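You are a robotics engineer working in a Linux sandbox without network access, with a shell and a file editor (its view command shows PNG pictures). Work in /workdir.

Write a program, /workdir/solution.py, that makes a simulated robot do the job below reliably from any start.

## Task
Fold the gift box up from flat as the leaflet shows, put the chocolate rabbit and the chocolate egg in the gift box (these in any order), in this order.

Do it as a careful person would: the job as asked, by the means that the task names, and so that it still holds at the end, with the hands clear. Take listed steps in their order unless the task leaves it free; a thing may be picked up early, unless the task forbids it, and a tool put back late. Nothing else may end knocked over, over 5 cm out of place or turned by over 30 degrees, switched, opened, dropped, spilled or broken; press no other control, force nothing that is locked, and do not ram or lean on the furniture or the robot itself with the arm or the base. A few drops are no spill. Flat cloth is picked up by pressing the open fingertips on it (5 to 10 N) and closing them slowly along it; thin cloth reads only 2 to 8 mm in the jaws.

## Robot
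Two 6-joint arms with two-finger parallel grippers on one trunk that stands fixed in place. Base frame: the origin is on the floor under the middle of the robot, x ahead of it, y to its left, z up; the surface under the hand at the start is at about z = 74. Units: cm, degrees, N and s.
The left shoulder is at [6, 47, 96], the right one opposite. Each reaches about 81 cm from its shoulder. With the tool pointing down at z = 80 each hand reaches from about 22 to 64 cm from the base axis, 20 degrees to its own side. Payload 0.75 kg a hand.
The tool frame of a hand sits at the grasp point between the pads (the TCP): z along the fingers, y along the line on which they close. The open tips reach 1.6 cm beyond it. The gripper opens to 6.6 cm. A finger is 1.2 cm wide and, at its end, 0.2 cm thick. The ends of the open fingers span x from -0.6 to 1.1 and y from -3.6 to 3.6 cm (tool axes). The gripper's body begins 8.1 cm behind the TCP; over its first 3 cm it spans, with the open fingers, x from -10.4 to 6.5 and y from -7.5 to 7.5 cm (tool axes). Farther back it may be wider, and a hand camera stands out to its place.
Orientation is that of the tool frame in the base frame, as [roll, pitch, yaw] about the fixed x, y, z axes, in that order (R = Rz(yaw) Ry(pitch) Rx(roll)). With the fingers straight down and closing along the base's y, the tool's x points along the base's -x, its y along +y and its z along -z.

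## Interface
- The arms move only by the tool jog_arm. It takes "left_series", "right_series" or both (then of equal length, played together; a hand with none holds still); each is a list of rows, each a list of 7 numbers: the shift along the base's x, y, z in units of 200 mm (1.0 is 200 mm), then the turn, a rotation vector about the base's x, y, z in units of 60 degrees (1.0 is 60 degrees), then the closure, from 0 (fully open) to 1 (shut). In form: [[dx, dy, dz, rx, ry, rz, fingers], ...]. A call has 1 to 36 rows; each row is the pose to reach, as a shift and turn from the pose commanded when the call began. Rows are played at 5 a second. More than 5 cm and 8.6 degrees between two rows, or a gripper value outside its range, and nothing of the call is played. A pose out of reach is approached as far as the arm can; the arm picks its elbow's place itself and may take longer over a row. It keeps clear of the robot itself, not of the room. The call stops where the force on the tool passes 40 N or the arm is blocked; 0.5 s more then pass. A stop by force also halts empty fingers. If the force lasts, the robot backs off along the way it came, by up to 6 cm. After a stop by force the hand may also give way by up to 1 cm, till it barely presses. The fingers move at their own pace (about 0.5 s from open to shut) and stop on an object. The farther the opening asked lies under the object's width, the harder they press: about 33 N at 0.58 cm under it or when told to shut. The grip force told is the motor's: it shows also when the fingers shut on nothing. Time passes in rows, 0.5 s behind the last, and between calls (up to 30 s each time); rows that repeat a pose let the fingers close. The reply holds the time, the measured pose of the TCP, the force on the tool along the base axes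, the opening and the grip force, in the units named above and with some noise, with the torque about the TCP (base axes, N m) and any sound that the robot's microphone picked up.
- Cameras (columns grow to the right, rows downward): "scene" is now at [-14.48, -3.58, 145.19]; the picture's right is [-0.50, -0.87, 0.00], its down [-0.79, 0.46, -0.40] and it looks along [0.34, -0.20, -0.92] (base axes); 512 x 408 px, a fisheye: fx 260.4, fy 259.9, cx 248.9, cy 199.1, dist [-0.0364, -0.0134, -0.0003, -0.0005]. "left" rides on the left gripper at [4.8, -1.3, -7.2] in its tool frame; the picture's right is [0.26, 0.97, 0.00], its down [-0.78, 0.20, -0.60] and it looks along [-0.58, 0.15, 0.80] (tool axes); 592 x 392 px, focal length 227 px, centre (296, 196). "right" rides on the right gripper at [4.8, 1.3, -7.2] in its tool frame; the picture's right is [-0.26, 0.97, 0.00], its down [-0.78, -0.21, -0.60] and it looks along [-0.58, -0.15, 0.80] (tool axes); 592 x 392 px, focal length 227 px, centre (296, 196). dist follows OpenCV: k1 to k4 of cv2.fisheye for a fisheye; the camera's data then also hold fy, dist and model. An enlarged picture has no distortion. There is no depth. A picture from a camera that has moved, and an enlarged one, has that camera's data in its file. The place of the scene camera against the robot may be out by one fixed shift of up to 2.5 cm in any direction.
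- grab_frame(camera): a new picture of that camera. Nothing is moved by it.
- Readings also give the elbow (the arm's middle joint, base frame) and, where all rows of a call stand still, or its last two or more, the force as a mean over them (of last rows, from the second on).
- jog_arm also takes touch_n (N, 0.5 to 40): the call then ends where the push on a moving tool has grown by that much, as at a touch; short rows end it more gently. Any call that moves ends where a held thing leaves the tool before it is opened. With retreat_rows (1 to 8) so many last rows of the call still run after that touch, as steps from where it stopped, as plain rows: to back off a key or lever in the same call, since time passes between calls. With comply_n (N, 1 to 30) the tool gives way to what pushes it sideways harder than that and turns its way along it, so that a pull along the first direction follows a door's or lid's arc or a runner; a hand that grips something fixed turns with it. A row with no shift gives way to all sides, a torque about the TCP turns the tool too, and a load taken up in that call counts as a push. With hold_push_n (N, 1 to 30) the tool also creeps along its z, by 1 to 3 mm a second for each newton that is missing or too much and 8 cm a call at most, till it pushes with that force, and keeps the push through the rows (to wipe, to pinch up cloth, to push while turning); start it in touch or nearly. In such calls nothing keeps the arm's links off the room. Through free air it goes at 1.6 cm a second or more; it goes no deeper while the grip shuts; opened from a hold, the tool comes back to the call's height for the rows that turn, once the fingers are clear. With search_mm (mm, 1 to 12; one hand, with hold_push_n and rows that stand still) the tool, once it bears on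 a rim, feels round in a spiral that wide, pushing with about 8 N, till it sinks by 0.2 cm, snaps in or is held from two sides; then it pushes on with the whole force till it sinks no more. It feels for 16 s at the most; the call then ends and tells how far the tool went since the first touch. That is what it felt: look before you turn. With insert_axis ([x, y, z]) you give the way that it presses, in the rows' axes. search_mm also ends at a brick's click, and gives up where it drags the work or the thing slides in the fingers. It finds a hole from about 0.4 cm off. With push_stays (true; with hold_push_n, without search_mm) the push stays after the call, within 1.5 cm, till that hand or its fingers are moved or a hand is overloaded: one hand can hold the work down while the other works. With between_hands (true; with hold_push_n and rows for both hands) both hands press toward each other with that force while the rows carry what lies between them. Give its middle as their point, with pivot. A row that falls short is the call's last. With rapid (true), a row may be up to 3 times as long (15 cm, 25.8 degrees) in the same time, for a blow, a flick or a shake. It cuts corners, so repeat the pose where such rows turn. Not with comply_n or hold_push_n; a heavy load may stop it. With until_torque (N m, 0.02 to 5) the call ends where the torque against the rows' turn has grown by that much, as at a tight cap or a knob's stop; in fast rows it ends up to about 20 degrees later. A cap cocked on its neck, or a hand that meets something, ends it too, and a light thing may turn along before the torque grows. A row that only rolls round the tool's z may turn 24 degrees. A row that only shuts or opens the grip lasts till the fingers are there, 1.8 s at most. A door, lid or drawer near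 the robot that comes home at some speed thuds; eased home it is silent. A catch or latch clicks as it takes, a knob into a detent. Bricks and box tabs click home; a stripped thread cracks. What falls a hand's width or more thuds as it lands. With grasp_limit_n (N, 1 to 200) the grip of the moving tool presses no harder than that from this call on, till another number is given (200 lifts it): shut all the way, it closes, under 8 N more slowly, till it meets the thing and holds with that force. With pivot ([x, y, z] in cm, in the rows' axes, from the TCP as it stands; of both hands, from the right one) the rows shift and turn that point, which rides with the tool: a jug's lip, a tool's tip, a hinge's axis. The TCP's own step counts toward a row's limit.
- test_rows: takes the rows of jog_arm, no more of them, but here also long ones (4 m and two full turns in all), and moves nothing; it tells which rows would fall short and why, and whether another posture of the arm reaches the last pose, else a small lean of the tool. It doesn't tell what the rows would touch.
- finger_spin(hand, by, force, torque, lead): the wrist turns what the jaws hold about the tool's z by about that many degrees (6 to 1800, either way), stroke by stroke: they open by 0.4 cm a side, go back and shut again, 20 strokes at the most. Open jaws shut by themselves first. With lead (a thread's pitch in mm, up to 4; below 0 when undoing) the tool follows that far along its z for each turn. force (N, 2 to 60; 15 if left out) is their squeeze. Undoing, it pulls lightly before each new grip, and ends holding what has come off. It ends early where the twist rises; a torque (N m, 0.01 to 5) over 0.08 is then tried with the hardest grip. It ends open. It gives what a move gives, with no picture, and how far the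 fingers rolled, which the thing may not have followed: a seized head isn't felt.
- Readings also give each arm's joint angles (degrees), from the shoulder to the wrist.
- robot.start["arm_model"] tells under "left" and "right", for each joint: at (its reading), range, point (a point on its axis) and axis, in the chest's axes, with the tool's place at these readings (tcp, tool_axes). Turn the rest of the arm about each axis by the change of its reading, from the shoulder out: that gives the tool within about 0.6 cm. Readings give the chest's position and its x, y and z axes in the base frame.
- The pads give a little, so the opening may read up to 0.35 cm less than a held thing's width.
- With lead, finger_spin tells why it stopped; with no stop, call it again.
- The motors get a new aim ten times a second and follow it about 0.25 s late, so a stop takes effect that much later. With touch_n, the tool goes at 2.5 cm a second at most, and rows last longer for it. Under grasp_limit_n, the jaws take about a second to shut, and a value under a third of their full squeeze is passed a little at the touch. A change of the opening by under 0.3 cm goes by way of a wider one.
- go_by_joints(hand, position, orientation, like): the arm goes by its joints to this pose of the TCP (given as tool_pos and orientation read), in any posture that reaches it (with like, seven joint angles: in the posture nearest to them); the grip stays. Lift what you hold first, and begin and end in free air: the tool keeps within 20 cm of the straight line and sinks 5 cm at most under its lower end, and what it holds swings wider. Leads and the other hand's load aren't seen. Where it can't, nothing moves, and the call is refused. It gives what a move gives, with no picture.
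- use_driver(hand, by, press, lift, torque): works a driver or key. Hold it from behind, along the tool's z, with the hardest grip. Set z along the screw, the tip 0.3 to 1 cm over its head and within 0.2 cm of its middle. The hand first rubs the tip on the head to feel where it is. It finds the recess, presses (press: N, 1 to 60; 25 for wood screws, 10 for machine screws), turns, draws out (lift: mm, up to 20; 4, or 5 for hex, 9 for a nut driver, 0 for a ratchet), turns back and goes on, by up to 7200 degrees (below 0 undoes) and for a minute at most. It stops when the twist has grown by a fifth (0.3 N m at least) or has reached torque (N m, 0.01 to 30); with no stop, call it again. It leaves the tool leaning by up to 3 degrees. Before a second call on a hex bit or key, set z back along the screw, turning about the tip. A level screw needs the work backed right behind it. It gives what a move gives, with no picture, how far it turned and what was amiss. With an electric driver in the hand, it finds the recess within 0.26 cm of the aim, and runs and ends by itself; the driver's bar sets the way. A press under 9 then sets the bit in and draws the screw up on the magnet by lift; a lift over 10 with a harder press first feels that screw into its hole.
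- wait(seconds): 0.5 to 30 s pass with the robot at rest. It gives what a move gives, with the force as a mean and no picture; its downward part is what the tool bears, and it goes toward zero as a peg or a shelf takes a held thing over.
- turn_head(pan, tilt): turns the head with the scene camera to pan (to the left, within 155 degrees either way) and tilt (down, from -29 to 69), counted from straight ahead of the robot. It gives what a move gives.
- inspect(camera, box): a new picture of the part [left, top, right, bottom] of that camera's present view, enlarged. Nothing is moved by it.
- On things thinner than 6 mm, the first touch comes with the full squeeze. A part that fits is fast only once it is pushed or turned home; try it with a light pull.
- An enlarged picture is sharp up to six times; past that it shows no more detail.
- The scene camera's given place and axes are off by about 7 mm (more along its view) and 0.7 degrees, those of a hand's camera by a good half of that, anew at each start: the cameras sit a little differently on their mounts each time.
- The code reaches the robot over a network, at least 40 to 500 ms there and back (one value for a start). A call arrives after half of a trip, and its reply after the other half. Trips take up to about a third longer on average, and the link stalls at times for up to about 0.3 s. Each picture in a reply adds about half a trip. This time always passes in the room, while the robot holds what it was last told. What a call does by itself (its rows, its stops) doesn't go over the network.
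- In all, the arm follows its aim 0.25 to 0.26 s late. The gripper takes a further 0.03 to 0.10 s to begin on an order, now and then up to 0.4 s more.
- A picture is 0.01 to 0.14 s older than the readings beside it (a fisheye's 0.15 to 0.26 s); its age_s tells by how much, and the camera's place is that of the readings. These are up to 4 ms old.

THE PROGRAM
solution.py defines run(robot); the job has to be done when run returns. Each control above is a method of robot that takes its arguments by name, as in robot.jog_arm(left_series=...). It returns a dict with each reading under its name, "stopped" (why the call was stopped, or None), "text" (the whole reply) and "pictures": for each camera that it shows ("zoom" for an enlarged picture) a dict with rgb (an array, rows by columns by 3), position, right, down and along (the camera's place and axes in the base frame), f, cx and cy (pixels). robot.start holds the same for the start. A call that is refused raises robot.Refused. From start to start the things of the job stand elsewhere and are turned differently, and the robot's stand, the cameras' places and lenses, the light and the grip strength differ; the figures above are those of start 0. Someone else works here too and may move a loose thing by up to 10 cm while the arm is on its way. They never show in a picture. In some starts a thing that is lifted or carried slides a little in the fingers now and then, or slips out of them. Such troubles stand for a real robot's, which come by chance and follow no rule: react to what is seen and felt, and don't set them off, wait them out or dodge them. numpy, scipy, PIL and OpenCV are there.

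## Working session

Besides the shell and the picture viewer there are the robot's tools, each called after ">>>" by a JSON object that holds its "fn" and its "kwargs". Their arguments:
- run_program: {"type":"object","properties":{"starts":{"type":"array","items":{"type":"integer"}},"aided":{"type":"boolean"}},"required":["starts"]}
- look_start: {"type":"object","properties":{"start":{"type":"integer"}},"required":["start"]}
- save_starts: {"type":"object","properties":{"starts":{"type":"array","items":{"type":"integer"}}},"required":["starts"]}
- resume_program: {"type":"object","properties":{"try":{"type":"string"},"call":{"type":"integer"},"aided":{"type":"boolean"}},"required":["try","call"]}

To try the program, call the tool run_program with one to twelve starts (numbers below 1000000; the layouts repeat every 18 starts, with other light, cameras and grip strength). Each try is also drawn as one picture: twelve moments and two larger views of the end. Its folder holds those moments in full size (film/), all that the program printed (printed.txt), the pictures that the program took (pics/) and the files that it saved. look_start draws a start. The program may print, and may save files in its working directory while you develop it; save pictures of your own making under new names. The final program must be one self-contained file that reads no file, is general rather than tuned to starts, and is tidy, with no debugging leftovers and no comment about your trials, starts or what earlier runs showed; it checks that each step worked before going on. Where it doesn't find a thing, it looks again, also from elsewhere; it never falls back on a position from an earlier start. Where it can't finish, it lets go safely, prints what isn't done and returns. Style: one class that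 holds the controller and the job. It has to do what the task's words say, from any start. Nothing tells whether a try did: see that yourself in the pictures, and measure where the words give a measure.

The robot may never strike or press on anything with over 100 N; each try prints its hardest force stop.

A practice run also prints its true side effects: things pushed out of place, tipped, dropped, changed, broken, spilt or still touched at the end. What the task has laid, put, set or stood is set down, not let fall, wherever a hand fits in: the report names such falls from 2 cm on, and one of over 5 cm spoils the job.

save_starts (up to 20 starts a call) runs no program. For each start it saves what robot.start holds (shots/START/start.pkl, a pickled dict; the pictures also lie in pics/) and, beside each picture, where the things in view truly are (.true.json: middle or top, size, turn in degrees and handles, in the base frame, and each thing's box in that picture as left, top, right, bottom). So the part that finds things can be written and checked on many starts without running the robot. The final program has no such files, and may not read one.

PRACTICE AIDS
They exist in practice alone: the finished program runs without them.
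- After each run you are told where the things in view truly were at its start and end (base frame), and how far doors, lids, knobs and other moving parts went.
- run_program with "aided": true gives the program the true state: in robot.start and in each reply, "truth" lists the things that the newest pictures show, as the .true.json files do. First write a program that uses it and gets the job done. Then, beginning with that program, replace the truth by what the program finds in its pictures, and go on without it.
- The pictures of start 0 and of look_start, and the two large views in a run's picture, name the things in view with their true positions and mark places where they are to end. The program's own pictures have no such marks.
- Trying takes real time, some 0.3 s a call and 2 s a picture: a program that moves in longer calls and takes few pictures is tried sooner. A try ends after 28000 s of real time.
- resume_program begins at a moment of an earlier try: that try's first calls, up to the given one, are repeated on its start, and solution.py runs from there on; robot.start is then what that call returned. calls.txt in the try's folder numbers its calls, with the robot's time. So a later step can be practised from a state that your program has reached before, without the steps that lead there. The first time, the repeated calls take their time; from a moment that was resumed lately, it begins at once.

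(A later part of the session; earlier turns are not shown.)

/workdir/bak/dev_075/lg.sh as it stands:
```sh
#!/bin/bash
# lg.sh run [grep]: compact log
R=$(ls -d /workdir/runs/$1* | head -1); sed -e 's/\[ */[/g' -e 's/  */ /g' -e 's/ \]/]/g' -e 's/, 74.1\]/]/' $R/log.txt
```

```bash
cd /workdir; cat dev/p4_fold.py; cat dev/wrap.py; cat dev/e14.py dev/e21.py; cat dev/lg.sh dev/lc.sh
```

```text
    # ------------------------------------------------------------ folding

    def drag(self, x, y, yaw):
        """Slide the blank to a place with a fingertip on each end wall or, once that is up, on the floor."""
        middle, yaw = np.array([x - 0.5 * (self.middle[0] > x + 0.5), y, TABLE]), yaw + 0.05 * (yaw - self.yaw)
        count = int(1.4 * max(np.linalg.norm(middle - self.middle), abs(yaw - self.yaw) / 5)) + 4
        poses = list(zip(np.linspace(self.middle, middle, count), np.linspace(self.yaw, yaw, count)))
        tracks, axes = {}, {}
        for k, hand in self.hands.items():
            if self.folds["end", k] > 30:
                grips = [(0, 3.8, oriented(-X * k * 26, 90 * k + self.yaw))]
            elif self.folds["flap", k] > 55:
                grips = [(0, 11.7, oriented(0 * X, 90 * k + self.yaw))]
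            else:
                offsets = (0,) if self.folds["wall", LEFT] > 45 else (0, 2.5, -2.5, 4.5, -4.5)
                grips = [(across, 11.7, oriented(-X * k * 20, spin * k)) for spin, across in product((0, 90), offsets)]
            options = [([point + turn(Z * angle) @ [across, along * k, CARD] for point, angle in poses], grip)
                       for across, along, grip in grips]
            tracks[k], axes[k] = max(options, key=lambda option: min(
                1.5, *(self.clearance(k, option[0][end], option[1], 0) for end in (0, -1))))
            hand.point = TIP
        self.drive({k: [(tracks[k][0] + 12 * Z, axes[k], 0), (tracks[k][0] + 7 * Z,)] for k in SIDES}, degrees=7)
        self.drive({k: [(tracks[k][0] + 1.2 * Z,)] for k in SIDES}, free=True)
        self.confirm_box()
        self.drive({k: [(tracks[k][0],)] for k in SIDES}, step=0.5)
        self.touch(SIDES, CARD)
        # A shoulder that rises on the way takes some of the push off the fingertip.
        rising = {k: self.joints_for(k, tracks[k][-1] - axes[k] @ TIP, axes[k])[0][1] < hand.q[1]
                  for k, hand in self.hands.items()}
        self.drive({k: [(None,)] * 2 for k in SIDES}, {k: -10 * Z for k in SIDES}, loading=True)
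        self.drive({k: [(np.r_[point[:2], self.aim(k)[2]],) for point in tracks[k][1:]] for k in SIDES},
                   {k: [-(15 if rising[k] else 8) * Z] for k in SIDES}, dwell=2)
        self.middle, self.yaw = middle, yaw

    def crease(self, k):
        """Pin the other long wall and tip the blank up by the edge of this one, which loosens the crease there."""
        def arc(angle):
            return -HALF_WIDTH + 16.95 * cos(angle), 0.8, table + 16.95 * sin(angle)

        def along(angle):
            return -9 * cos(angle - 6), 0, -9 * sin(angle - 6)

        self.line_up(k, self.best_attitude(k, (8.8, 0.8, 1), [(lean, 25, -90) for lean in (10, 8, 6)], OPEN))
        self.hands[k].point = (0.6, OPEN / 2, 1.6)
        self.work(k, (12.1, 2.8, 8), (11.9, 0.8, 1.5), free=True)
        self.hold(-k, 7.3, 0.8, self.best_attitude(
            -k, (7.3, 0.8, CARD), [(lean, *HOLDING[1:]) for lean in range(0, -13, -3)], 0))
        table = self.feel_table(k, 11.8, 0.8)
        self.work(k, arc(0), push=[(-1, 0, 0), (-2, 0, 0), (-4, 0, -1)], step=0.35)
        self.work(k, *[arc(0)] * 4, push=(-9, 0, -1), brace=(-2.7, 0, -17))
        for angles in ((1, 2, 3.5, 5, 7, 9), (11, 13.5, 16, 18.5, 21), (24, 27, 30, 33, 36, 36)):
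            self.work(k, *map(arc, angles), push=along(angles[-1]), step=1)
        self.work(k, *map(arc, (32, 28, 24, 20)), push=(-3, 0, 0), step=2)
        self.work(k, (12.1, 0.8, 4), push=(0, 0, 0), brace=(0, 0, -10), step=1)

    def raise_wall(self, k):
        """Get a fingertip under the loosened long wall and lay it far over, so that it stays upright."""
        def edge(angle, under):
            return 6 + WALL * cos(angle), 3, WALL * sin(angle) - under

        def face(angle, radius=4.0):
            return (HALF_WIDTH + radius * cos(angle) + 0.2 * sin(angle), 3,
                    0.15 + radius * sin(angle) - 0.2 * cos(angle))

        self.line_up(k, self.best_attitude(k, (8.8, 3, 1), [(lean, 28, -90) for lean in (11, 9, 7)], OPEN))
        self.hands[k].point = (0.6, OPEN / 2, 1.6)
        self.work(k, (12, 5, 8), (12, 3, 1.5), free=True)
        self.hold(-k, 0.7, 1.5)
        table = self.feel_table(k, 12, 3)
        self.work(k, (11.8, 3, table + 0.05), (10.8, 3, table + 0.05), push=[(0, 0, 0)], step=0.6)
        self.work(k, edge(15, 0.85), edge(20, 0.9), push=(-6, 0, 1), brace=(-2, 0, -17), step=0.7)
        self.work(k, *map(edge, (30, 40, 50, 60, 70), (1.0, 1.1, 1.2, 1.4, 1.5)), push=(-4, 0, 0), step=0.7)
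        self.work(k, *map(face, (90, 100, 110, 120, 130, 138), (3.2, 3.5, 3.8, 4, 4, 4)), push=(-3, 0, -3.5), step=0.7)
        self.work(k, face(150), push=(-4.5, 0, -7), step=0.2, dwell=2)
        self.call("wait", seconds=10)
        self.folds["wall", k] = 90
        self.work(k, *map(face, range(130, 79, -10)), (9, 3, 3.5), push=(0, 0, 0), brace=(0, 0, -10), step=1)
        self.work(k, (9, 5, 8))

    def fold_ears(self, k, angle):
        """Take the ears of this end between the jaws and sweep them in, so far that they stay at 30 or 90 degrees."""
        def at(x, y, z, lean=0, opening=3.6):
            return x * side, y, z, (lean * side, 15, 90), opening

        sweep, back = [(6.3, 12.9, 14), (4.2, 12.2, 14), (3.2, 11.1, 10)], [(5.6, 12.5)]
        if angle == 90:
            sweep += [(2.9, 10.3, 8), (2.9, 8, 0), (4, 6.3, -6), (5.1, 5.8, -8)]
            back = [(4, 6.5), (2.9, 8.5), (2.9, 12.5)]
        self.line_up(k, (0, 15, 90), 5)
        self.hold(-k, 0, 3)
        for side in (k, -k):
            if self.folds["ear", k, side] >= angle / 1.5:
                continue
            self.hands[k].point = (0, -1.8 * side, 1.6)
            start = 8 - 3.8 * np.tan(np.radians(np.clip(self.folds["ear", k, side], -20, 35)))
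            self.work(k, at(start, 12.7, 8, 0, 5), at(start, 12.7, 1.4, 0, 5), free=True)
            for x, y, lean in sweep[int(start < 6.5):]:
                self.work(k, at(x, y, 1.4, lean), step=1, degrees=3, dwell=1)
            self.call("wait", seconds=1)
            self.folds["ear", k, side] = angle
            self.work(k, *(at(x, y, 1.6) for x, y in back), at(*back[-1], 8), step=1.5)

    def bend_flap(self, k):
        """Lift the box by its near wall to get a fingertip under the end flap, and bend that up.

        The ears, turned in a little, keep the end wall flat meanwhile, so that the crease next to it gives.
        """
        def edge(angle):
            return -k, TOP_HINGE - 0.4 + 5.2 * cos(angle), table - 1 + 5.2 * sin(angle)

        wall = 6.4 * k, -2
        self.line_up(k, (0, 25, 0))
        self.hands[k].point = (0.25, k * OPEN / 2, 1.6)
        self.work(k, (-k, 20.6, 9), (-k, 20.6, 1.5), free=True)
        table = self.feel_table(k, -k, 20.5)
        self.work(-k, (*wall, 9, HOLDING, 4), (*wall, 6), free=True)
        self.confirm_box()
        self.work(-k, (*wall, 2.6), free=True)
        self.set_jaws(-k, 0, rows=4, grasp_limit_n=200)
        if self.width(-k) < 0.08:
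            raise RuntimeError("the fingers have missed the near wall")
        self.work(-k, (*wall, 4.8), step=0.5, dwell=2)
        self.work(k, (-k, 20.3, table + 0.1), (-k, 18.7, table + 0.15), push=[(0, 0, 0)], step=0.5)
        self.work(k, (-k, 18.5, table + 0.2), push=(0, -4, 0), dwell=1)
        self.work(-k, (*wall, 2.6), push=(0, -3, -10), step=0.5, dwell=2)
        for angles in ((17, 22), (27, 32), (38, 44), (50, 56)):
            self.work(k, *map(edge, angles), push=[(0, -4 * cos(a - 35), -4 * sin(a - 35)) for a in angles], dwell=1)
        self.work(k, (-k, 15.6, table + 3.3), (-k, 14.5, table + 3.2), push=(0, -3.5, -1), step=0.3, dwell=1)
        self.call("wait", seconds=10)
        self.work(k, (-k, 15.4, 2.9), (-k, 17, 2.3), (-k, 20, 2), (-k, 21, 4), push=(0, 0, 0), brace=(0, 0, 0), step=1)
        self.set_jaws(-k, 3, rows=4)

    def right_walls(self, k):
        """Push both long walls in, and then the ears of this end, until they stand straight."""
        self.line_up(k, (0, 15, 90), 4.5)
        self.hold(-k, 0, 3)
        for side in SIDES:
            self.hands[k].point = (0, -2.25 * side, 1.6)
            self.work(k, (9.8 * side, 4, 8), (9.8 * side, 4, 3.5))
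            self.work(k, (6.4 * side, 4, 3.5), step=1, dwell=1)
            self.work(k, (8.5 * side, 4, 3.5), (8.5 * side, 4, 8))
        self.hands[k].point = TIP
        self.work(k, (0, 12.3, 7.5, (0, 10, 90), OPEN), (0, 12.3, 3), free=True)
        self.work(k, (0, 9.0, 3), step=0.7, dwell=1)
        self.work(k, (0, 11.5, 3), (0, 11.5, 8))

    def curl_flap(self, k):
        """Get a fingertip under the bent flap and lay it far over, so that it stays upright."""
        def at(lean, *places):
            return [(0, y, z, (0, lean, 0)) for y, z in places]

        def face(*angles):
            return [(TOP_HINGE + 3.1 * cos(a) + 0.15 * sin(a), 0.15 + 3.1 * sin(a) - 0.15 * cos(a)) for a in angles]

        self.line_up(k, (0, 14, 0))
        self.hands[k].point = (0.25, k * OPEN / 2, 1.6)
        self.work(k, (0, 20, 9), (0, 19.6, 1.3), free=True)
        self.hold(-k, 0, 3.3)
        self.work(k, *at(14, (18, 1.3), (17.2, 1.8)), push=(0, -1, 0), step=0.6)
        self.work(k, *at(14, (16.2, 2.3)), push=(0, -2, 0), step=0.6)
        self.work(k, *at(14, (15.3, 2.7)), push=(0, -3, 0), step=0.6)
        self.work(k, *at(14, (14.3, 2.9)), push=(0, -3, 0), step=0.6)
        self.work(k, *at(15, *face(105, 120)), push=(0, -2, -2), step=0.7, dwell=2)
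        self.work(k, *at(22, *face(135)), push=(0, -2, -3), step=0.7, dwell=2)
        self.work(k, *at(22, *face(145, 155)), push=(0, -1.5, -4), step=0.7, dwell=2)
        self.call("wait", seconds=8)
        self.work(k, *at(22, *face(135, 120, 105, 90), (16, 3.5)), push=(0, 0, 0), step=1)

    def lift_end(self, k):
        """Grip the curled panel and lift the end wall by it, which loosens the wall's crease."""
        def at(angle):
            lean = -angle / 2
            return (0, HALF_LENGTH + WALL * cos(angle) + 2.05 * sin(lean),
                    0.15 + WALL * sin(angle) + 2.05 * cos(lean), (0, lean, 0))

        self.work(k, (0, TOP_HINGE, 7, UPRIGHT, 4), (0, TOP_HINGE, 5))
        self.work(k, (0, TOP_HINGE, 2.2, UPRIGHT), free=True)
        self.set_jaws(k, 0, rows=4, grasp_limit_n=200)
        self.folds["end", k] = 20
        self.work(k, *map(at, (8, 16, 24, 32, 40)), push=(0, -1, 3), step=1, dwell=10)
        self.work(k, at(32), at(24), push=(0, 0, 0), step=1)
        self.set_jaws(k, 5.3)

    def roll_end(self, k):
        """Raise the end wall with the outer finger and hold it there, while the inner one rolls the flap in."""
        def outer(y, z, lean=38, opening=OPEN):
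            return 0, y - opening / 2 * cos(lean), z + opening / 2 * sin(lean), (0, lean, 0), opening

        def face(angle, radius):
            return outer(HALF_LENGTH + radius * cos(angle) + 0.2 * sin(angle),
                         0.15 + radius * sin(angle) - 0.2 * cos(angle))

        if self.folds["end", k] < 32:
            self.work(k, outer(15.5, 4, 10), outer(15.8, 2))
            self.work(k, outer(15.5, 0.6), free=True)
            self.work(k, outer(13.2, 0.65), outer(12.4, 1.5), push=(0, -2, 1), step=0.7)
        else:
            self.work(k, outer(15, 7), outer(14.2, 2), free=True)
        self.work(k, *map(face, (40, 50, 60, 70, 78), (3.5, 3.6, 3.7, 3.8, 3.9)), push=(0, -3, 0), step=0.7, dwell=1)
        self.work(k, outer(9.35, 4.1), push=(0, -4, 0), step=0.3, dwell=3)
        self.work(k, *(outer(9.35, 4.1, 38 - 1.25 * i, OPEN - 0.41 * i) for i in range(1, 9)), step=0.15, dwell=1)
        opening = self.hands[k].opening
        for height, leans, push in ((4.2, (21, 14), (0, -3.5, -1.5)), (4.1, (7, 0), (0, -3, -3.5))):
            self.work(k, *(outer(9.35, height, lean, opening) for lean in leans), push=push, degrees=2.5, dwell=1)
        self.work(k, outer(9.35, 3, 0, opening), push=(0, -2, -4), step=0.25, dwell=1)
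        self.work(k, outer(9.35, 2, 0, opening), push=(0, -1.5, -3.5), step=0.25, dwell=1)
        self.work(k, outer(9.35, 1.8, 0, 2.9), outer(9.35, 1.6, 0, 2.5), push=(0, -1, -2), step=0.12, dwell=1)
        self.work(k, outer(9.35, 1.5, 0, 2.1), outer(9.35, 1.5, 0, 1.7), push=(0, -1, -1), step=0.12, dwell=1)

    def latch(self, k):
        """Pinch the double wall flat at its foot, then ease the pinch while drawing it down: its tabs click home.

        The tabs drag on the floor, so that it can take several pinches to get the wall flat.
        """
        for _ in range(8):
            self.work(k, (0, 8.95, 1.55, UPRIGHT, 0), push=(0, 0, 0), brace=(0, 0, -12), step=0.15, dwell=5,
                      grasp_limit_n=200)
            for height, squeeze, press in ((1.1, 9, 9), (0.8, 5, 7), (0.6, 3, 4)) if self.width(k) < 1.55 else ():
                self.work(k, (0, 8.95, height), push=[(0, 0, -press)], step=0.08, dwell=3, grasp_limit_n=squeeze)
            self.set_jaws(k, 2.6, grasp_limit_n=200)
            if self.clicks[k]:
                break
            self.work(k, (0, 8.5, 2.2), (0, 8.5, 1.5), push=[(0, 0, 0)], free=True)
        self.work(k, (0, 9, 8.5), push=[(0, 0, 0)])

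    def bring_box(self, place, slack=1):
        """Have the box lie at a place: within its margins of a pose (x, y, yaw)."""
        def there(tried):
            miss = np.abs(np.r_[self.middle[:2], self.yaw] - place.pose)
            return np.all(miss < place.margins * (slack + 0.15 * tried))

        self.until(there, lambda _: self.drag(*place.pose), self.look, tries=6)

    def wall_place(self, near):
        """Where to work on the near or the far long wall, with room between deck, table edge and leaflet."""
        def leaflet_foot(*offsets):
            return next((x for x in np.arange(40, 70, 0.25)
                         if self.leaflet_gap([[x, WORK_Y + y, TABLE] for y in offsets]) < 0), 70)

        if near:
            least = max(np.clip(leaflet_foot(0) - 14, 35.3, 35.8), self.table_edge + 12.3)
            most = np.clip(leaflet_foot(0) - 12, least + 1, least + 2.2)
        else:
            most = max(np.clip(leaflet_foot(-3, 3, 9) - 15.4, 32.3, 35.3), self.table_edge + 10.3)
            least = max(most - 2.3, 31, self.table_edge + 8.3)
        yaw = np.clip(self.leaflet[1], -8, 8) if leaflet_foot(-15, 0, 15) < most + 17 else 0
        return SimpleNamespace(pose=((least + most) / 2, WORK_Y + 2.5 * bool(self.table_edge), yaw),
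                               margins=np.array([(most - least) / 2, 2.5, 4]))

    def end_place(self, *margins):
        """Where to work on the ends."""
        return SimpleNamespace(pose=(max(35.8, self.table_edge + 8), 1, 0), margins=np.array(margins))


import pickle, glob, traceback, time
np.set_printoptions(precision=1, suppress=True, linewidth=200)
def hands_gap(a,b):
    if np.linalg.norm(a[0]-b[0])>40: return 20.
    def boxes(o):
        w=o/2; B=[(-2.6,2.6,-7.6,7.6,-11.5,-7.0),(-10.6,-2.6,-2.3,2.3,-13,-8),(2.6,6.5,-2.6,2.6,-8.8,-5.8),(-2.8,2.8,-3,3,-22,-11)]
        for z0,z1,a,t in((-7,-3,1.7,2.8),(-3,-0.7,1.3,1.9),(-0.7,1.6,0.9,1.0)): B+=[(-a,a,w,w+t,z0,z1),(-a,a,-w-t,-w,z0,z1)]
        return np.array(B).reshape(-1,3,2)
    best=99
    for u,v in((a,b),(b,a)):
        Q=((hand_shape(u[2])@u[1].T+u[0]-v[0])@v[1])[:,None,:]; B=boxes(v[2])
        d=np.maximum(B[:,:,0]-Q,Q-B[:,:,1]); best=min(best,(np.linalg.norm(np.maximum(d,0),axis=2)+np.minimum(d.max(2),0)).min())
    return best
class Dev(GiftBoxRobot):
    def __init__(s,robot,resume=None):
        d=dict(log=open('log.txt','w'),n=0,states={},shots=[],last={},tag='',truth={})
        if resume:
            run,n=resume; st=pickle.load(open(sorted(glob.glob(f'/workdir/runs/{run}*'))[0]+'/states.pkl','rb'))
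            s.__dict__.update(pickle.loads(st[max(k for k in st if k<=n)])); s.__dict__.update(d); s.robot=robot; s.n=n; s.reading={**s.reading,**robot.start}
            s.states={k:v for k,v in st.items() if k<=n}
            if s.scene is not None: s.scene['rgb']=np.zeros((408,512,3),np.uint8)
        else: s.__dict__.update(d); GiftBoxRobot.__init__(s,robot)
    def say(s,*a): print(*a,file=s.log); s.log.flush()
    def snap(s):
        d={k:v for k,v in s.__dict__.items() if k not in('log','states','shots','robot','picture')}
        d['reading']={k:v for k,v in s.reading.items() if k not in('pictures','truth')}; d['picture']=None
        if s.scene is not None: d['scene']={k:v for k,v in s.scene.items() if k!='rgb'}
        s.states[s.n]=pickle.dumps(d)
    def save(s):
        pickle.dump(s.states,open('states.pkl','wb')); pickle.dump(s.shots,open('shots.pkl','wb'))
    def call(s,c,**a):
        s.n+=1; r=GiftBoxRobot.call(s,c,**a)
        for t in r.get('truth',[]): s.truth[t['name']]=t
        if r['stopped']: s.say('   STOP',r['stopped'][:150])
        for l in r['text'].split('\n'):
            if 'short' in l or l.startswith('heard'): s.say('   ',l[:170])
        return r
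    def keep(s,p,kind):
        q=dict(p); q['rgb']=cv2.imencode('.png',p['rgb'])[1]
        s.shots.append(dict(n=s.n,tag=s.tag,kind=kind,pic=q,truth=dict(s.truth),middle=s.middle,yaw=s.yaw,poses={k:s.read_pose(k) for k in SIDES})); s.snap(); return p
    def zoom(s,m,r): return s.keep(GiftBoxRobot.zoom(s,m,r),'zoom')
    def hand_picture(s,k): return s.keep(GiftBoxRobot.hand_picture(s,k),NAMES[k])
    def changes(s):
        o=''
        for n,t in sorted(s.truth.items()):
            if 'now' in t and n.startswith('gift'):
                if abs(t['now']-s.last.get(n,0))>1.5: o+=' '+''.join(w[0] for w in n.split()[2:]).upper()+f"={t['now']:.0f}"; s.last[n]=t['now']
            elif n in('gift box','chocolate rabbit','chocolate egg'):
                v=np.r_[t['centre'],t['yaw']/8,t['tilt']/8]
                if np.abs(v-s.last.get(n,0)).max()>0.25: o+=f" {n.split()[1]}={t['centre']}{t['yaw']:.0f},{t['tilt']}"; s.last[n]=v
        return o
    def play(s,series,**o):
        if len(series)==2 or True:
            n=len(next(iter(series.values()))); P={k:series.get(k,[(*s.hands[k].sent,s.hands[k].opening)]*n) for k in SIDES}
            g=min(hands_gap(P[1][i],P[-1][i]) for i in range(0,n,2))
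            if g<-0.1: s.say('   gap %.1f'%g)
        GiftBoxRobot.play(s,series,**o)
    def drive(s,ways,*a,**o):
        try: GiftBoxRobot.drive(s,ways,*a,**o)
        finally:
            t=f'#{s.n}'
            for k in ways: t+=f" {NAMES[k][0]}{s.own(k,s.tip(k))} e{(s.tip(k)-s.aim(k))@s.own_axes(k)} F{np.linalg.norm(s.reading[NAMES[k]+'_wrist_force']):.0f} w{s.width(k):.1f}"
            s.say(t+s.changes()); s.snap()
    def glance(s):
        m=s.middle; far=GiftBoxRobot.glance(s); t=s.truth.get('gift box'); s.snap()
        s.say(f'#{s.n} glance',*(('none',) if m is s.middle else (s.middle[:2]-m[:2],)),*(('err',s.middle[:2]-t['centre'][:2]) if t else ()),'FAR' if far else ''); return far
    def look(s):
        GiftBoxRobot.look(s); s.say('   folds',' '.join(f'{n[0][0]}{v}' for n,v in s.folds.items())); s.snap()
    def sight(s,p,name):
        t=GiftBoxRobot.sight(s,p,name); T=s.truth.get('chocolate '+name)
        s.say(f'#{s.n} {name}',*((f'r{t.rest}',t.place,f'y{t.yaw%360:.0f} m{t.misfit:.2f}') if t else ('unseen',)),*(('true',T['centre'][:2],T['yaw']) if T else ())); s.snap(); return t
    def plan_grasp(s,*a):
        g=GiftBoxRobot.plan_grasp(s,*a); s.say('   grasp',*((g.k,tilt_and_spin(g.axes)[0][:2],'spin %.0f'%tilt_and_spin(g.axes)[1],'turn %.0f score %.1f'%(g.turn,g.score)) if g else ('none',))); return g
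    def locate_box(s):
        r=GiftBoxRobot.locate_box(s); t=s.truth.get('gift box'); s.snap()
        s.say(f'#{s.n} look',s.middle[:2],'%.1f scale %.3f'%(s.yaw,r),*(('err',s.middle[:2]-t['centre'][:2],'%.1f'%((s.yaw-t['yaw'])%180-90)) if t else ()),s.changes()); return r
def traced(name):
    f=getattr(GiftBoxRobot,name)
    def g(s,*a,**k):
        b=[x for x in a if isinstance(x,(str,int,list,tuple))]; s.tag=f'{name}{b}'; s.say(f'== {s.tag} #{s.n}'); s.snap()
        try: return f(s,*a,**k)
        except RuntimeError as e: s.say('ERR',name,e); raise
        finally: s.save()
    setattr(Dev,name,g)
for name in 'survey calibrate drag crease raise_wall loosen_flap bend_flap fold_ears right_walls curl_flap lift_end brace_walls roll_end latch seat pick put park stow back_off'.split():
    if hasattr(GiftBoxRobot,name): traced(name)

def resumed(robot,*cands):
    def far(c):
        st=pickle.load(open(sorted(glob.glob(f'/workdir/runs/{c[0]}*'))[0]+'/states.pkl','rb')); r=pickle.loads(st[max(k for k in st if k<=c[1])])['reading']
        return abs(r['clock']-robot.start['clock'])/20+sum(np.abs(np.subtract(r[n+'_tool_pos'],robot.start[n+'_tool_pos'])).sum() for n in('left','right'))
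    c=min(cands,key=far); print(c,round(far(c),1)); return Dev(robot,resume=c)
def run(robot):
    s=Dev(robot)
    try: s.job()
    finally: s.save()

def run(robot):
    s=resumed(robot,('093_start104',222),('093_start94',243),('092_start76',243),('092_start79',238),('092_start73',273))
    try:
        s.look(); s.bend_flap(1); s.look(); s.fold_ears(-1,30); s.look(); s.bend_flap(-1); s.look()
    finally: s.save()
#!/bin/bash
# lg.sh run [grep]: compact log
R=/workdir/runs/$1; [ -d $R ] || R=$(ls -d /workdir/runs/$1* | head -1); sed -e 's/\[ */[/g' -e 's/  */ /g' -e 's/ \]/]/g' -e 's/, 74.1\]/]/' $R/log.txt
#!/bin/bash
# lc.sh run from-pattern: only lines with changes
/workdir/dev/lg.sh $1 | awk "/$2/{f=1} f" | grep -vE "^#[0-9]+( [lr]\[[^]]*\] e\[[^]]*\] F[0-9]+ w[0-9.]+)+ ?$" | sed -e 's/stopped in //' -e 's/; the commanded.*//' | cut -c1-130
```

```bash
cd /workdir; cat dev/p1_head.py
```

```text
"""Folds a roll-end gift box from its flat blank and puts a chocolate egg and rabbit into it.

Lengths are in cm, angles in degrees, forces in N. A hand is named by its side k: +1 left, -1 right.
The box frame lies in the middle of the box's floor, z counted from the table. Each hand sees it
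in its own coordinates: y points to the end that this hand folds and x to the long wall that it
folds (the left hand takes the back wall), so one description of a move serves both hands.
A hand's attitude is (lean toward x, lean toward y, spin); at spin 0 the jaws close along y.
"""
import re
from itertools import product
from types import SimpleNamespace

import cv2
import numpy as np
from scipy import ndimage
from scipy.optimize import least_squares, minimize
from scipy.spatial.transform import Rotation

LEFT, RIGHT = 1, -1
SIDES = (LEFT, RIGHT)
NAMES = {LEFT: "left", RIGHT: "right"}
X, Y, Z = np.eye(3)
DOWN = np.diag([-1.0, 1.0, -1.0])
TABLE = 74.0
DECK = 17.3  # the hands must stay ahead of the robot's own deck
OPEN = 6.6

# The arms: driven joints, their friction band (deg), stiffness (N m / deg) and give under gravity.
JOINTS = [0, 1, 3, 4, 5, 6]
BAND = np.array([0.2, 1.2, 0.46, 0.15, 0.15, 0.15])
STIFFNESS = np.array([3.0, 3.5, 5.2, 1.0, 1.3, 0.7])
SAG = np.array([0.0, 3.24, 0.72, 8.0, 3.7, 0.0])
AT_REST = np.array([0.0, 0.35, 0.0, 0.0, 0.0, 0.0])
TIP = (0.25, 0.0, 1.6)  # the point between the fingertips, in tool axes
PADS = (0.25, 0.0, 0.75)
CORNERS = np.array([[0.85, -3.33, 1.6], [0.85, 3.33, 1.6]])  # of the open fingertips, nearest to the camera

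# The blank.
CARD = 0.3
HALF_WIDTH, HALF_LENGTH, WALL = 6.15, 9.3, 4.85
TOP_HINGE, FLAP_EDGE = 14.15, 19.35
EAR = [(0.4, 0), (4.65, 0), (4.65, 3.3), (3.2, 5.3), (0.4, 5.3)]
DOTS = np.array([[(1.5 - j) * 2.715 + 0.33 * (-1) ** i, (2.5 - i) * 2.67, CARD]
                 for i in range(6) for j in range(4)])
PINK_DOTS = np.array([(i + j) % 3 == 1 for i in range(6) for j in range(4)])

# The chocolates, as balls (x, y, z, radius), and the ways they can rest (roll, point to grip them by).
CHOCOLATES = {
    "egg": (np.array([[0, -1.9, 1.5, 1.5], [0, 1.9, 1.5, 1.5], [0.65, -1.3, 1.5, 1.5], [-0.65, -1.3, 1.5, 1.5],
                      [0.9, -0.3, 1.5, 1.5], [-0.9, -0.3, 1.5, 1.5], [0.6, 0.9, 1.5, 1.5], [-0.6, 0.9, 1.5, 1.5]]),
            [(0, (0, -0.2, 1.3))]),
    "rabbit": (np.array([[0, -0.6, 2.2, 2.1], [0.85, -0.4, 1.6, 1.65], [-0.85, -0.4, 1.6, 1.65], [0, 0.8, 3.3, 1.9],
                         [0, 0.6, 2.1, 1.5], [-0.1, 1.2, 6.4, 1.4], [-0.4, 2.2, 6.3, 0.8], [1, -0.2, 6.9, 0.8],
                         [0, -0.9, 6.6, 0.7], [1.6, -1.2, 6.6, 0.6], [0.1, -1.8, 6.5, 0.5], [0, -2.6, 1.2, 0.6],
                         [1.45, 1.5, 0.6, 0.65], [-1.45, 1.5, 0.6, 0.65]]),
               [(0, (0, -0.3, 1.8)), (93, (0, 0, 2.7)), (-102, (0, 0, 2.7))])}
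GENTLE = 9  # the squeeze that hollow chocolate is held with

WORK_X, WORK_Y = 36.5, 4.0  # the box is folded about here, where both hands reach all of it
UPRIGHT, RESTING, HOLDING = (0, 0, 0), (0, 22, 0), (0, 22, 90)


def sin(angle):
    return np.sin(np.radians(angle))


def cos(angle):
    return np.cos(np.radians(angle))


def turn(vector):
    """The rotation matrix of a rotation vector in degrees."""
    return Rotation.from_rotvec(np.radians(vector)).as_matrix()


def turn_of(matrix):
    return np.degrees(Rotation.from_matrix(matrix).as_rotvec())


def oriented(tilt, spin):
    """A tool that points down, spun about the vertical and then tilted."""
    return turn(tilt) @ turn(Z * spin) @ DOWN


def tilt_and_spin(axes):
    hinge = np.cross(-Z, axes[:, 2])
    size = np.linalg.norm(hinge)
    tilt = hinge / max(size, 1e-9) * np.degrees(np.arctan2(size, -axes[2, 2]))
    return tilt, turn_of(turn(-tilt) @ axes @ DOWN)[2]


# ---------------------------------------------------------------- the arms

def forward(arm, q):
    """The TCP, the tool's axes and the Jacobian (per degree) at the joint angles q."""
    axes, shift, hinges, points = np.eye(3), np.zeros(3), [], []
    for axis, point, angle in zip(arm.axis, arm.point, q - arm.at):
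        hinges.append(axes @ axis)
        points.append(axes @ point + shift)
        step = turn(axis * angle)
        shift = axes @ (point - step @ point) + shift
        axes = axes @ step
    tcp = axes @ arm.tcp + shift
    hinges = np.array(hinges)
    sweep = np.radians(np.cross(hinges, tcp - np.array(points)))
    return tcp, axes @ arm.axes, np.vstack([sweep.T, hinges.T])


def inverse(arm, tcp, axes, q):
    """The joint angles near q for a pose, and whether the arm can take it."""
    q = np.array(q, float)
    for _ in range(40):
        now, now_axes, jacobian = forward(arm, q)
        miss = np.r_[tcp - now, turn_of(axes @ now_axes.T)]
        if np.abs(miss).max() < 1e-3:
            return q, bool(np.all((q > arm.range[:, 0] + 1) & (q < arm.range[:, 1] - 1)))
        step = np.linalg.solve(jacobian.T @ jacobian + 1e-5 * np.eye(6), jacobian.T @ miss)
        q += step * min(1, 20 / np.abs(step).max())
    return q, False


def sag(arm, q):
    """How far each joint gives under the arm's weight."""
    _, axes, jacobian = forward(arm, q)
    lever = np.cross(jacobian[3:].T, 0.014 * axes[:, 0] - 0.155 * axes[:, 2])[:, 2]
    return (0.573 * jacobian[2] + lever) * SAG


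def hand_parts(opening):
    """The rail, motor, camera, wrist and fingers of a hand as blocks (from, to) along the tool's axes."""
    parts = [(-2.6, 2.6, -7.6, 7.6, -11.5, -7.0), (-10.6, -2.6, -2.3, 2.3, -13.0, -8.0),
             (2.6, 6.5, -2.6, 2.6, -8.8, -5.8), (-2.8, 2.8, -3.0, 3.0, -22.0, -11.0)]
    half = opening / 2
    for back, front, wide, thick in ((-7.0, -3.0, 1.7, 2.8), (-3.0, -0.7, 1.3, 1.9), (-0.7, 1.6, 0.9, 0.8)):
        parts += [(-wide, wide, half, half + thick, back, front), (-wide, wide, -half - thick, -half, back, front)]
    return np.reshape(parts, (-1, 3, 2))


def hand_shape(opening):
    """Points all over a hand, in tool axes."""
    grids = [np.meshgrid(*[np.linspace(low, high, int((high - low) / 2.5) + 2) for low, high in part])
             for part in hand_parts(opening)]
    return np.vstack([np.stack(grid, -1).reshape(-1, 3) for grid in grids])


def hand_gap(tcp, axes, opening, balls):
    """The room between a hand and balls (x, y, z, radius)."""
    parts, middles = hand_parts(opening), ((balls[:, :3] - tcp) @ axes)[:, None]
    outside = np.maximum(parts[..., 0] - middles, middles - parts[..., 1])
    gaps = np.linalg.norm(outside.clip(0), axis=2) + outside.max(2).clip(max=0) - balls[:, 3:]
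    return gaps.min(initial=np.inf)


# ---------------------------------------------------------------- the cameras

def camera_axes(picture):
    return np.array([picture["right"], picture["down"], picture["along"]])


def project(picture, points):
    """The pixels at which a picture shows points of the base frame."""
    x, y, z = np.moveaxis((np.asarray(points, float) - picture["position"]) @ camera_axes(picture).T, -1, 0)
    if picture.get("model") == "fisheye":
        radius = np.hypot(x, y) + 1e-9
        angle = np.arctan2(radius, z)
        scale = angle * np.polyval([*picture["dist"][::-1], 1], angle ** 2) / radius
    else:
        scale = 1 / np.maximum(z, 0.1)
    return np.stack([picture["cx"] + picture["f"] * scale * x,
                     picture["cy"] + picture.get("fy", picture["f"]) * scale * y], -1) - 0.5


def on_level(picture, pixels, height):
    """Where the rays through pixels of an undistorted picture meet a level above the table."""
    flat = (np.asarray(pixels, float) + 0.5 - [picture["cx"], picture["cy"]]) / picture["f"]
    rays = np.concatenate([flat, np.ones_like(flat[..., :1])], -1) @ camera_axes(picture)
    length = (TABLE + height - picture["position"][2]) / np.minimum(rays[..., 2], -1e-3)
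    return picture["position"] + rays * length[..., None]


def sample(picture, layer, points):
    """The values of a layer of a picture at points of the base frame; NaN outside of it."""
    u, v = np.moveaxis(project(picture, points), -1, 0)
    return ndimage.map_coordinates(layer.astype(np.float32), [v, u], order=1, cval=np.nan)


def colours(picture, blur=0.8):
    return cv2.GaussianBlur(picture["rgb"].astype(np.float32), (0, 0), blur).transpose(2, 0, 1) + 1


def card_mask(picture):
    red, green, blue = colours(picture)
    return (blue < 0.66 * green) & (red > 0.9 * green) & (red < 1.75 * green) & (green > 22)


def dot_blobs(picture):
    """The pixels of the round holes in the card's colour, and which of them are pink."""
    labels, _ = ndimage.label(~card_mask(picture))
    rim = np.r_[labels[0], labels[-1], labels[:, 0], labels[:, -1]]
    pixels, pink = [], []
    for label, (rows, columns) in ndimage.value_indices(labels, ignore_value=0).items():
        if not 12 < len(rows) < 3000 or label in rim:
            continue
        blob = np.c_[columns, rows]
        small, large = np.sqrt(np.linalg.eigvalsh(np.cov(on_level(picture, blob, CARD)[:, :2].T)).clip(0))
        if small > 0.16 and large < min(0.46, 1.8 * small):
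            red, green, _ = np.median(picture["rgb"][rows, columns], 0)
            pixels.append(blob.mean(0))
            pink.append(red > 1.38 * green)
    return np.reshape(pixels, (-1, 2)), np.array(pink, bool)


def find_dots(picture, expected):
    """The pixels of the dots on the box's floor and their places in the box frame, or None.

    The pattern repeats itself, so where only a part of it shows, the fit at the expected place wins.
    """
    pixels, pink = dot_blobs(picture)
    if len(pixels) < 7:
        return None
    seen = on_level(picture, pixels, CARD) @ [1, 1j, 0]
    best, placed = 0, None
    for yaw in np.radians(np.arange(-90, 90, 3)):
        pattern = DOTS @ [1, 1j, 0] * np.exp(1j * yaw)
        middles = (seen[:, None] - pattern)[pink[:, None] == PINK_DOTS]
        apart = np.abs(middles[:, None] - middles)
        votes = np.clip(1 - (apart / 0.8) ** 2, 0, 1).sum(1) - 1.5 * (np.abs(middles - expected @ [1, 1j, 0]) > 2.5)
        if votes.max() > best:
            best, placed = votes.max(), pattern + middles[apart[votes.argmax()] < 0.55].mean()
    misses = np.abs(seen[:, None] - placed)
    good = misses.min(1) < 0.8
    if best < 5 or good.sum() < max(7, 0.6 * len(seen)):
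        return None
    return pixels[good], DOTS[misses.argmin(1)[good]]


def floor_pose(picture, pixels, dots):
    """The middle and yaw of the box's floor, and how much too large the picture shows it."""
    seen, pattern = on_level(picture, pixels, CARD) @ [1, 1j, 0], dots @ [1, 1j, 0]
    weights = np.ones(len(seen))
    for _ in range(4):
        factor, middle = np.linalg.lstsq(np.c_[pattern, np.ones(len(seen))] * weights[:, None],
                                         seen * weights, rcond=None)[0]
        weights = 1 / np.maximum(np.abs(factor * pattern + middle - seen), 0.05)
    return np.array([middle.real, middle.imag, TABLE]), np.degrees(np.angle(factor)), abs(factor)


def moved_camera(picture, shift, rotation=(0, 0, 0)):
    right, down, along = camera_axes(picture) @ turn(rotation).T
    return dict(picture, position=picture["position"] + shift, right=right, down=down, along=along)


def mount_error(pictures, tcp, axes):
    """How far a hand's camera is from its given place, in tool axes, by where it shows the open fingertips."""
    picture, light = pictures[0], np.max([colours(each, 0.6).max(0) for each in pictures], 0)
    pixels = []
    for corner in CORNERS:
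        near, beyond = project(picture, tcp + [corner, corner + [0.5, -0.12 * corner[1], 0.8]] @ axes.T)
        u, v = near.astype(int) - 35
        window = cv2.resize(light[v:v + 70, u:u + 70], None, fx=4, fy=4).clip(0, 255).astype(np.uint8)
        labels, _ = ndimage.label(cv2.threshold(window, 0, 1, cv2.THRESH_BINARY_INV + cv2.THRESH_OTSU)[1])
        finger = np.argwhere(labels == np.bincount(labels[labels > 0]).argmax())[:, ::-1]
        pixels.append((finger[(finger @ (beyond - near)).argmax()] + 0.5) / 4 - 0.5 + [u, v])
    fit = least_squares(lambda x: (project(moved_camera(picture, axes @ x), tcp + CORNERS @ axes.T) - pixels).ravel(),
                        np.zeros(3))
    return fit.x if np.abs(fit.fun).max() < 2.5 and np.linalg.norm(fit.x) < 2 else None


def find_leaflet(picture):
    """The middle and yaw of the leaflet's foot: a long straight step from blue mat to white board."""
    red, green, blue = colours(picture)
    blueness, card = np.log(blue / red), card_mask(picture)
    depth, width = np.arange(36, 76, 0.25), np.arange(-50, 50, 0.5)
    best, found = 0, None
    for yaw in np.arange(-30, 31, 1.0):
        grid = np.stack(np.broadcast_arrays(depth[:, None], width, TABLE), -1) @ turn(Z * yaw).T
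        tone, light, yellow = (sample(picture, layer, grid) for layer in (blueness, green, card))
        near, far = slice(0, -5), slice(5, None)
        step = np.clip(np.nan_to_num(tone[near] - tone[far]) - 0.1, 0, 0.2) / 0.2
        step *= (light[far] > 0.8 * light[near]) & (yellow[near] < 0.5) & (yellow[far] < 0.5)
        score = ndimage.uniform_filter(step, (4, 84), mode="constant")
        if score.max() > best:
            row, column = np.unravel_index(score.argmax(), score.shape)
            best, found = score.max(), (grid[row + 2, column], yaw)
    return found if best > 0.35 else None


def find_table_edge(picture):
    """How far ahead the table begins, by the farthest sharp step in colour across the view; 0 if the deck hides it."""
    depth, width, steps = np.arange(18, 38, 0.25), np.arange(-42, 43), 0
    for yaw in range(-6, 7):
        grid = np.stack(np.broadcast_arrays(depth[:, None], width, TABLE), -1) @ turn(Z * yaw).T
        tones = np.log([sample(picture, layer, grid) for layer in colours(picture)])
        step = np.nan_to_num(np.abs(tones[:, 4:] - tones[:, :-4]).max(0))
        steps = np.maximum(steps, np.percentile(step, 35, axis=1))
    edges = depth[2:-2][(steps > 0.3) & (steps == ndimage.maximum_filter(steps, 17))]
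    return edges[edges > 25.3].max(initial=0)
```

```bash
cd /workdir; dev/lg.sh 096_start112 | grep -B12 -A3 "ERR park\|ERR stow" | cut -c1-170 | head -120; echo ------; dev/lg.sh 096_start117 | awk '/== roll_end/{f=1} f' | grep -B6 -A2 "STOP" | cut -c1-150 | head -60
```

```text
== pick['egg'] #529
 grasp -1 [0. -0.] spin -19 turn -71 score 1.2
#530 r[-0. 39.7 8.5] e[0.1 0.1 0.] F7 w6.6
#531 egg r0 [36.1 -38.9] y247 m0.04 true [36.9, -39.7] -19.0
#532 r[0.1 39.7 6.9] e[0.1 0.1 -0.1] F7 w6.6
#534 r[0.1 39.5 1.7] e[0.1 -0. -0.1] F7 w6.6
#535 r[0.1 39.6 1.3] e[0.1 0. -0.] F6 w6.6
#536 r[0.1 39.5 1.2] e[0.1 -0. -0.1] F7 w4.5
#537 r[-0.1 39.5 2.1] e[-0.1 -0.1 0.4] F8 w4.0 egg=[37.5, -39.5, 75.5]-17,0
#538 glance [-0. -0.] err [0.2 0.2] 
 STOP stopped in row 3 (right hand): the held thing left the tool; the commanded pose is now the measured one
#539 r[-0.2 39.5 3.1] e[0. 0. 0.] F6 w2.6
ERR stow stopped in row 3 (right hand): the held thing left the tool; the commanded pose is now the measured one
== back_off[] #539
#540 r[-0.3 39.4 3.1] e[-0. -0. -0.] F4 w4.1
#541 r[0.1 39.5 9.7] e[0.3 0.1 -0.3] F7 w4.1
--
== pick['egg'] #551
 grasp -1 [0. -0.] spin -19 turn -71 score 1.2
#552 r[-0.8 39.4 8.4] e[-0.1 0.1 -0.1] F7 w6.6
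#553 egg r0 [36.8 -38.7] y249 m0.04 true [37.5, -39.5] -18.0
#554 r[-0.7 39.4 6.9] e[-0. 0. -0.1] F7 w6.6
#556 r[-0.5 39.5 1.8] e[0.1 0.1 0.] F6 w6.6
#557 r[-0.5 39.4 1.3] e[0.1 0. 0.] F6 w6.6
#558 r[-0.5 39.4 1.2] e[0.1 0.1 -0.1] F6 w4.6
#559 r[-0.8 39.4 2.2] e[-0.1 -0. 0.5] F6 w3.8 egg=[38.1, -39.4, 75.5]-15,0
#560 glance [-0. -0.] err [0.2 0.2] 
 STOP stopped in row 3 (right hand): the held thing left the tool; the commanded pose is now the measured one
#561 r[-1. 39.3 3.1] e[0. 0. 0.] F8 w2.2
ERR stow stopped in row 3 (right hand): the held thing left the tool; the commanded pose is now the measured one
== back_off[] #561
#562 r[-1. 39.3 3.1] e[0. -0. 0.] F2 w3.7
#563 r[-0.8 39.4 9.7] e[0.2 0. -0.3] F7 w3.7
--
== pick['egg'] #573
 grasp -1 [0. -0.] spin -14 turn -76 score 1.2
#574 r[-1.5 39.2 8.6] e[-0. 0. 0.1] F7 w6.6
#575 egg r0 [37.5 -38.6] y252 m0.04 true [38.2, -39.3] -15.0
#576 r[-1.3 39.3 7.] e[-0. 0. 0.] F7 w6.6
#578 r[-1.2 39.3 1.8] e[0.1 0.1 -0.] F7 w6.6
#579 r[-1.2 39.3 1.3] e[0.1 0.1 -0.] F6 w6.6
#580 r[-1.2 39.4 1.2] e[0.1 0.1 -0.1] F6 w4.6
#581 r[-1.4 39.2 2.2] e[-0.1 -0. 0.5] F6 w3.9 egg=[38.7, -39.2, 75.5]-13,0
#582 glance [-0. -0.] err [0.2 0.2] 
 STOP stopped in row 3 (right hand): the held thing left the tool; the commanded pose is now the measured one
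#583 r[-1.6 39.2 3.1] e[0. 0. 0.] F3 w2.3
ERR stow stopped in row 3 (right hand): the held thing left the tool; the commanded pose is now the measured one
== back_off[] #583
#584 r[-1.6 39.2 3.1] e[0. -0. 0.] F6 w3.7
#585 r[-1.4 39.3 9.8] e[0.1 0.1 -0.2] F6 w3.7
--
== pick['egg'] #595
 grasp -1 [0. -0.] spin -11 turn -79 score 1.2
#596 r[-2. 39.1 8.6] e[0. 0.1 0.1] F6 w6.6
#597 egg r0 [38.1 -38.4] y254 m0.05 true [38.8, -39.1] -13.0
#598 r[-1.8 39.2 7.] e[0.1 0.1 -0.] F6 w6.6
#600 r[-1.8 39.2 1.8] e[0.1 0.1 -0.] F7 w6.6
#601 r[-1.8 39.1 1.4] e[0.1 0. 0.1] F7 w6.6
#602 r[-1.8 39.1 1.2] e[0.1 0. -0.1] F7 w4.6
#603 r[-2. 39.1 2.2] e[-0.1 -0. 0.5] F5 w3.8 egg=[39.4, -39.0, 75.5]-9,0
#604 glance [-0. -0.] err [0.2 0.2] 
 STOP stopped in row 3 (right hand): the held thing left the tool; the commanded pose is now the measured one
#605 r[-2.2 39.1 3.1] e[0. 0. 0.] F6 w2.5
ERR stow stopped in row 3 (right hand): the held thing left the tool; the commanded pose is now the measured one
== back_off[] #605
#606 r[-2.2 39. 3.1] e[-0. -0. 0.] F6 w4.0
#607 r[-1.9 39.1 9.7] e[0.3 0. -0.3] F7 w4.0
------
#582 r[-0.2 12.3 5.8] e[-0.2 0. 0.6] F29 w0.2 LIW=-13 LOW=48 LWT=75
#583 r[-0.3 13.7 4.4] e[-0.3 0.4 0.3] F17 w0.2 LIW=-11 LOW=27 LWT=87
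#584 r[-0.2 13.4 4.3] e[-0.2 0.1 0.2] F13 w5.3 LIW=-2 LOW=22 LWT=78
== roll_end[-1] #584
#585 r[-0.1 13.1 4.] e[-0.1 -0.1 0.] F6 w6.6
#586 r[-0.1 12.8 3.] e[-0.1 -0.1 0.3] F26 w6.6
 STOP stopped in row 4 (right hand): the force on the tool passed its limit at 40 N (the readings are from after the stop); the commanded pose is now 
#587 r[-0.6 11.7 3.] e[0. 0. 0.] F8 w6.6
ERR roll_end stopped in row 4 (right hand): the force on the tool passed its limit at 40 N (the readings are from after the stop); the commanded pose 
--
#604 l[-0. 3.3 0.5] e[-0. -0. -0.] F22 w0.0
#605 l[-0. 3.3 0.5] e[-0. -0. -0.] F16 w0.0
#606 glance [0.1 -0.1] err [0.2 -0.5] 
== roll_end[-1] #606
#607 r[-0.2 13.2 4.] e[-0.2 -0. -0.] F6 w6.6
#608 r[-0.2 12.8 3.] e[-0.2 -0.1 0.3] F22 w6.6
 STOP stopped in row 4 (right hand): the force on the tool passed its limit at 40 N (the readings are from after the stop); the commanded pose is now 
#609 r[-0.5 12. 2.9] e[0. 0. 0.] F14 w6.5
ERR roll_end stopped in row 4 (right hand): the force on the tool passed its limit at 40 N (the readings are from after the stop); the commanded pose 
--
#637 l[-0.2 3.4 0.5] e[-0.2 0.1 -0.] F21 w0.0
#638 l[-0.2 3.4 0.5] e[-0.2 0.1 -0.] F16 w0.0
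#639 glance [-0. 0.] err [0.2 -0.5] 
== roll_end[-1] #639
#640 r[-0.1 13.3 3.7] e[-0.1 0.1 -0.3] F5 w6.6
#641 r[-0.1 13.1 2.9] e[-0.1 0.2 0.3] F37 w6.6
 STOP stopped in row 2 (right hand): the force on the tool passed its limit at 46 N (the readings are from after the stop); the commanded pose is now 
#642 r[-0.3 12.8 2.8] e[0. 0. 0.] F16 w6.6
ERR roll_end stopped in row 2 (right hand): the force on the tool passed its limit at 46 N (the readings are from after the stop); the commanded pose 
--
#692 r[-0.1 8.9 1.3] e[-0.1 -0.1 -0.2] F16 w1.8 l[0.2 3.8 0.5] e[0.3 0.5 -0.] F13 w0.0 LIW=82 LWT=83
#693 r[0.1 8.7 1.3] e[0.1 -0.2 -0.2] F16 w2.6 LIW=68 LWT=90
#694 r[0. 8.5 1.5] e[0. -0. 0.] F24 w2.7 LIW=58 LWT=95
#695 r[-0. 8.8 1.5] e[-0. -0.2 -0.] F13 w2.0 l[0.2 3.8 0.5] e[0.3 0.5 -0.] F13 w0.0 LIW=74 LWT=88
#696 r[0. 8.6 1.5] e[0. -0.4 -0.] F19 w2.7 LIW=66 LOW=88
#697 r[-0.2 8.4 1.5] e[-0.2 -0.1 -0.] F20 w2.7 LIW=57 LOW=90 LWT=96
 STOP stopped in row 3 (right hand): the held thing left the tool; the commanded pose is now the measured one
#699 r[-0.1 9.2 7.2] e[-0.1 0.2 -1.3] F9 w2.6 LBE=87 LIW=43 LOW=48 LWT=76
#700 l[0.1 3.6 0.5] e[0.2 0.3 0.] F7 w0.0 r[-0.1 9.2 7.4] e[-0.1 0.2 -1.1] F12 w2.6
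--
#713 r[0.1 11.2 3.8] e[0.1 -0.4 -0.2] F23 w6.6 LBE=122 LFE=122 LIW=41 LOW=55 LWT=78
#714 r[0.3 8. 5.] e[0.3 0.3 -1.] F8 w6.6 LBE=97 LFE=94
#715 r[0.2 7.1 5.2] e[0.2 0.3 -0.9] F17 w6.6 LOW=76 LWT=76
#716 r[0.3 8.1 3.9] e[0.3 0.2 -1.] F12 w3.4 LOW=88
#717 r[0.3 8.3 3.4] e[0.3 0.6 -1.2] F23 w3.4 LIW=43 LOW=91 LWT=79
#718 r[0.2 8.4 2.9] e[0.2 0.7 -1.2] F28 w3.4 LFE=96 LIW=46 LWT=87
 STOP stopped in row 6 (right hand): the held thing left the tool; the commanded pose is now the measured one
#720 r[0.3 8.6 1.8] e[0.3 0.9 -1.2] F17 w3.3 LBE=91 LFE=90 LIW=51 LWT=94
#721 r[0.2 8.4 1.8] e[0.2 0.7 -0.2] F17 w3.4 LWT=92
 STOP stopped in row 3 (right hand): the held thing left the tool; the commanded pose is now the measured one
#723 r[-0.1 8.6 1.4] e[-0.1 0.5 -0.2] F7 w2.5 box=[36.5, 3.3]93,0 LIW=57 LWT=98
#724 r[-0.1 8.8 1.4] e[-0.1 0.3 -0.1] F17 w2.1 LIW=69 LWT=92
```

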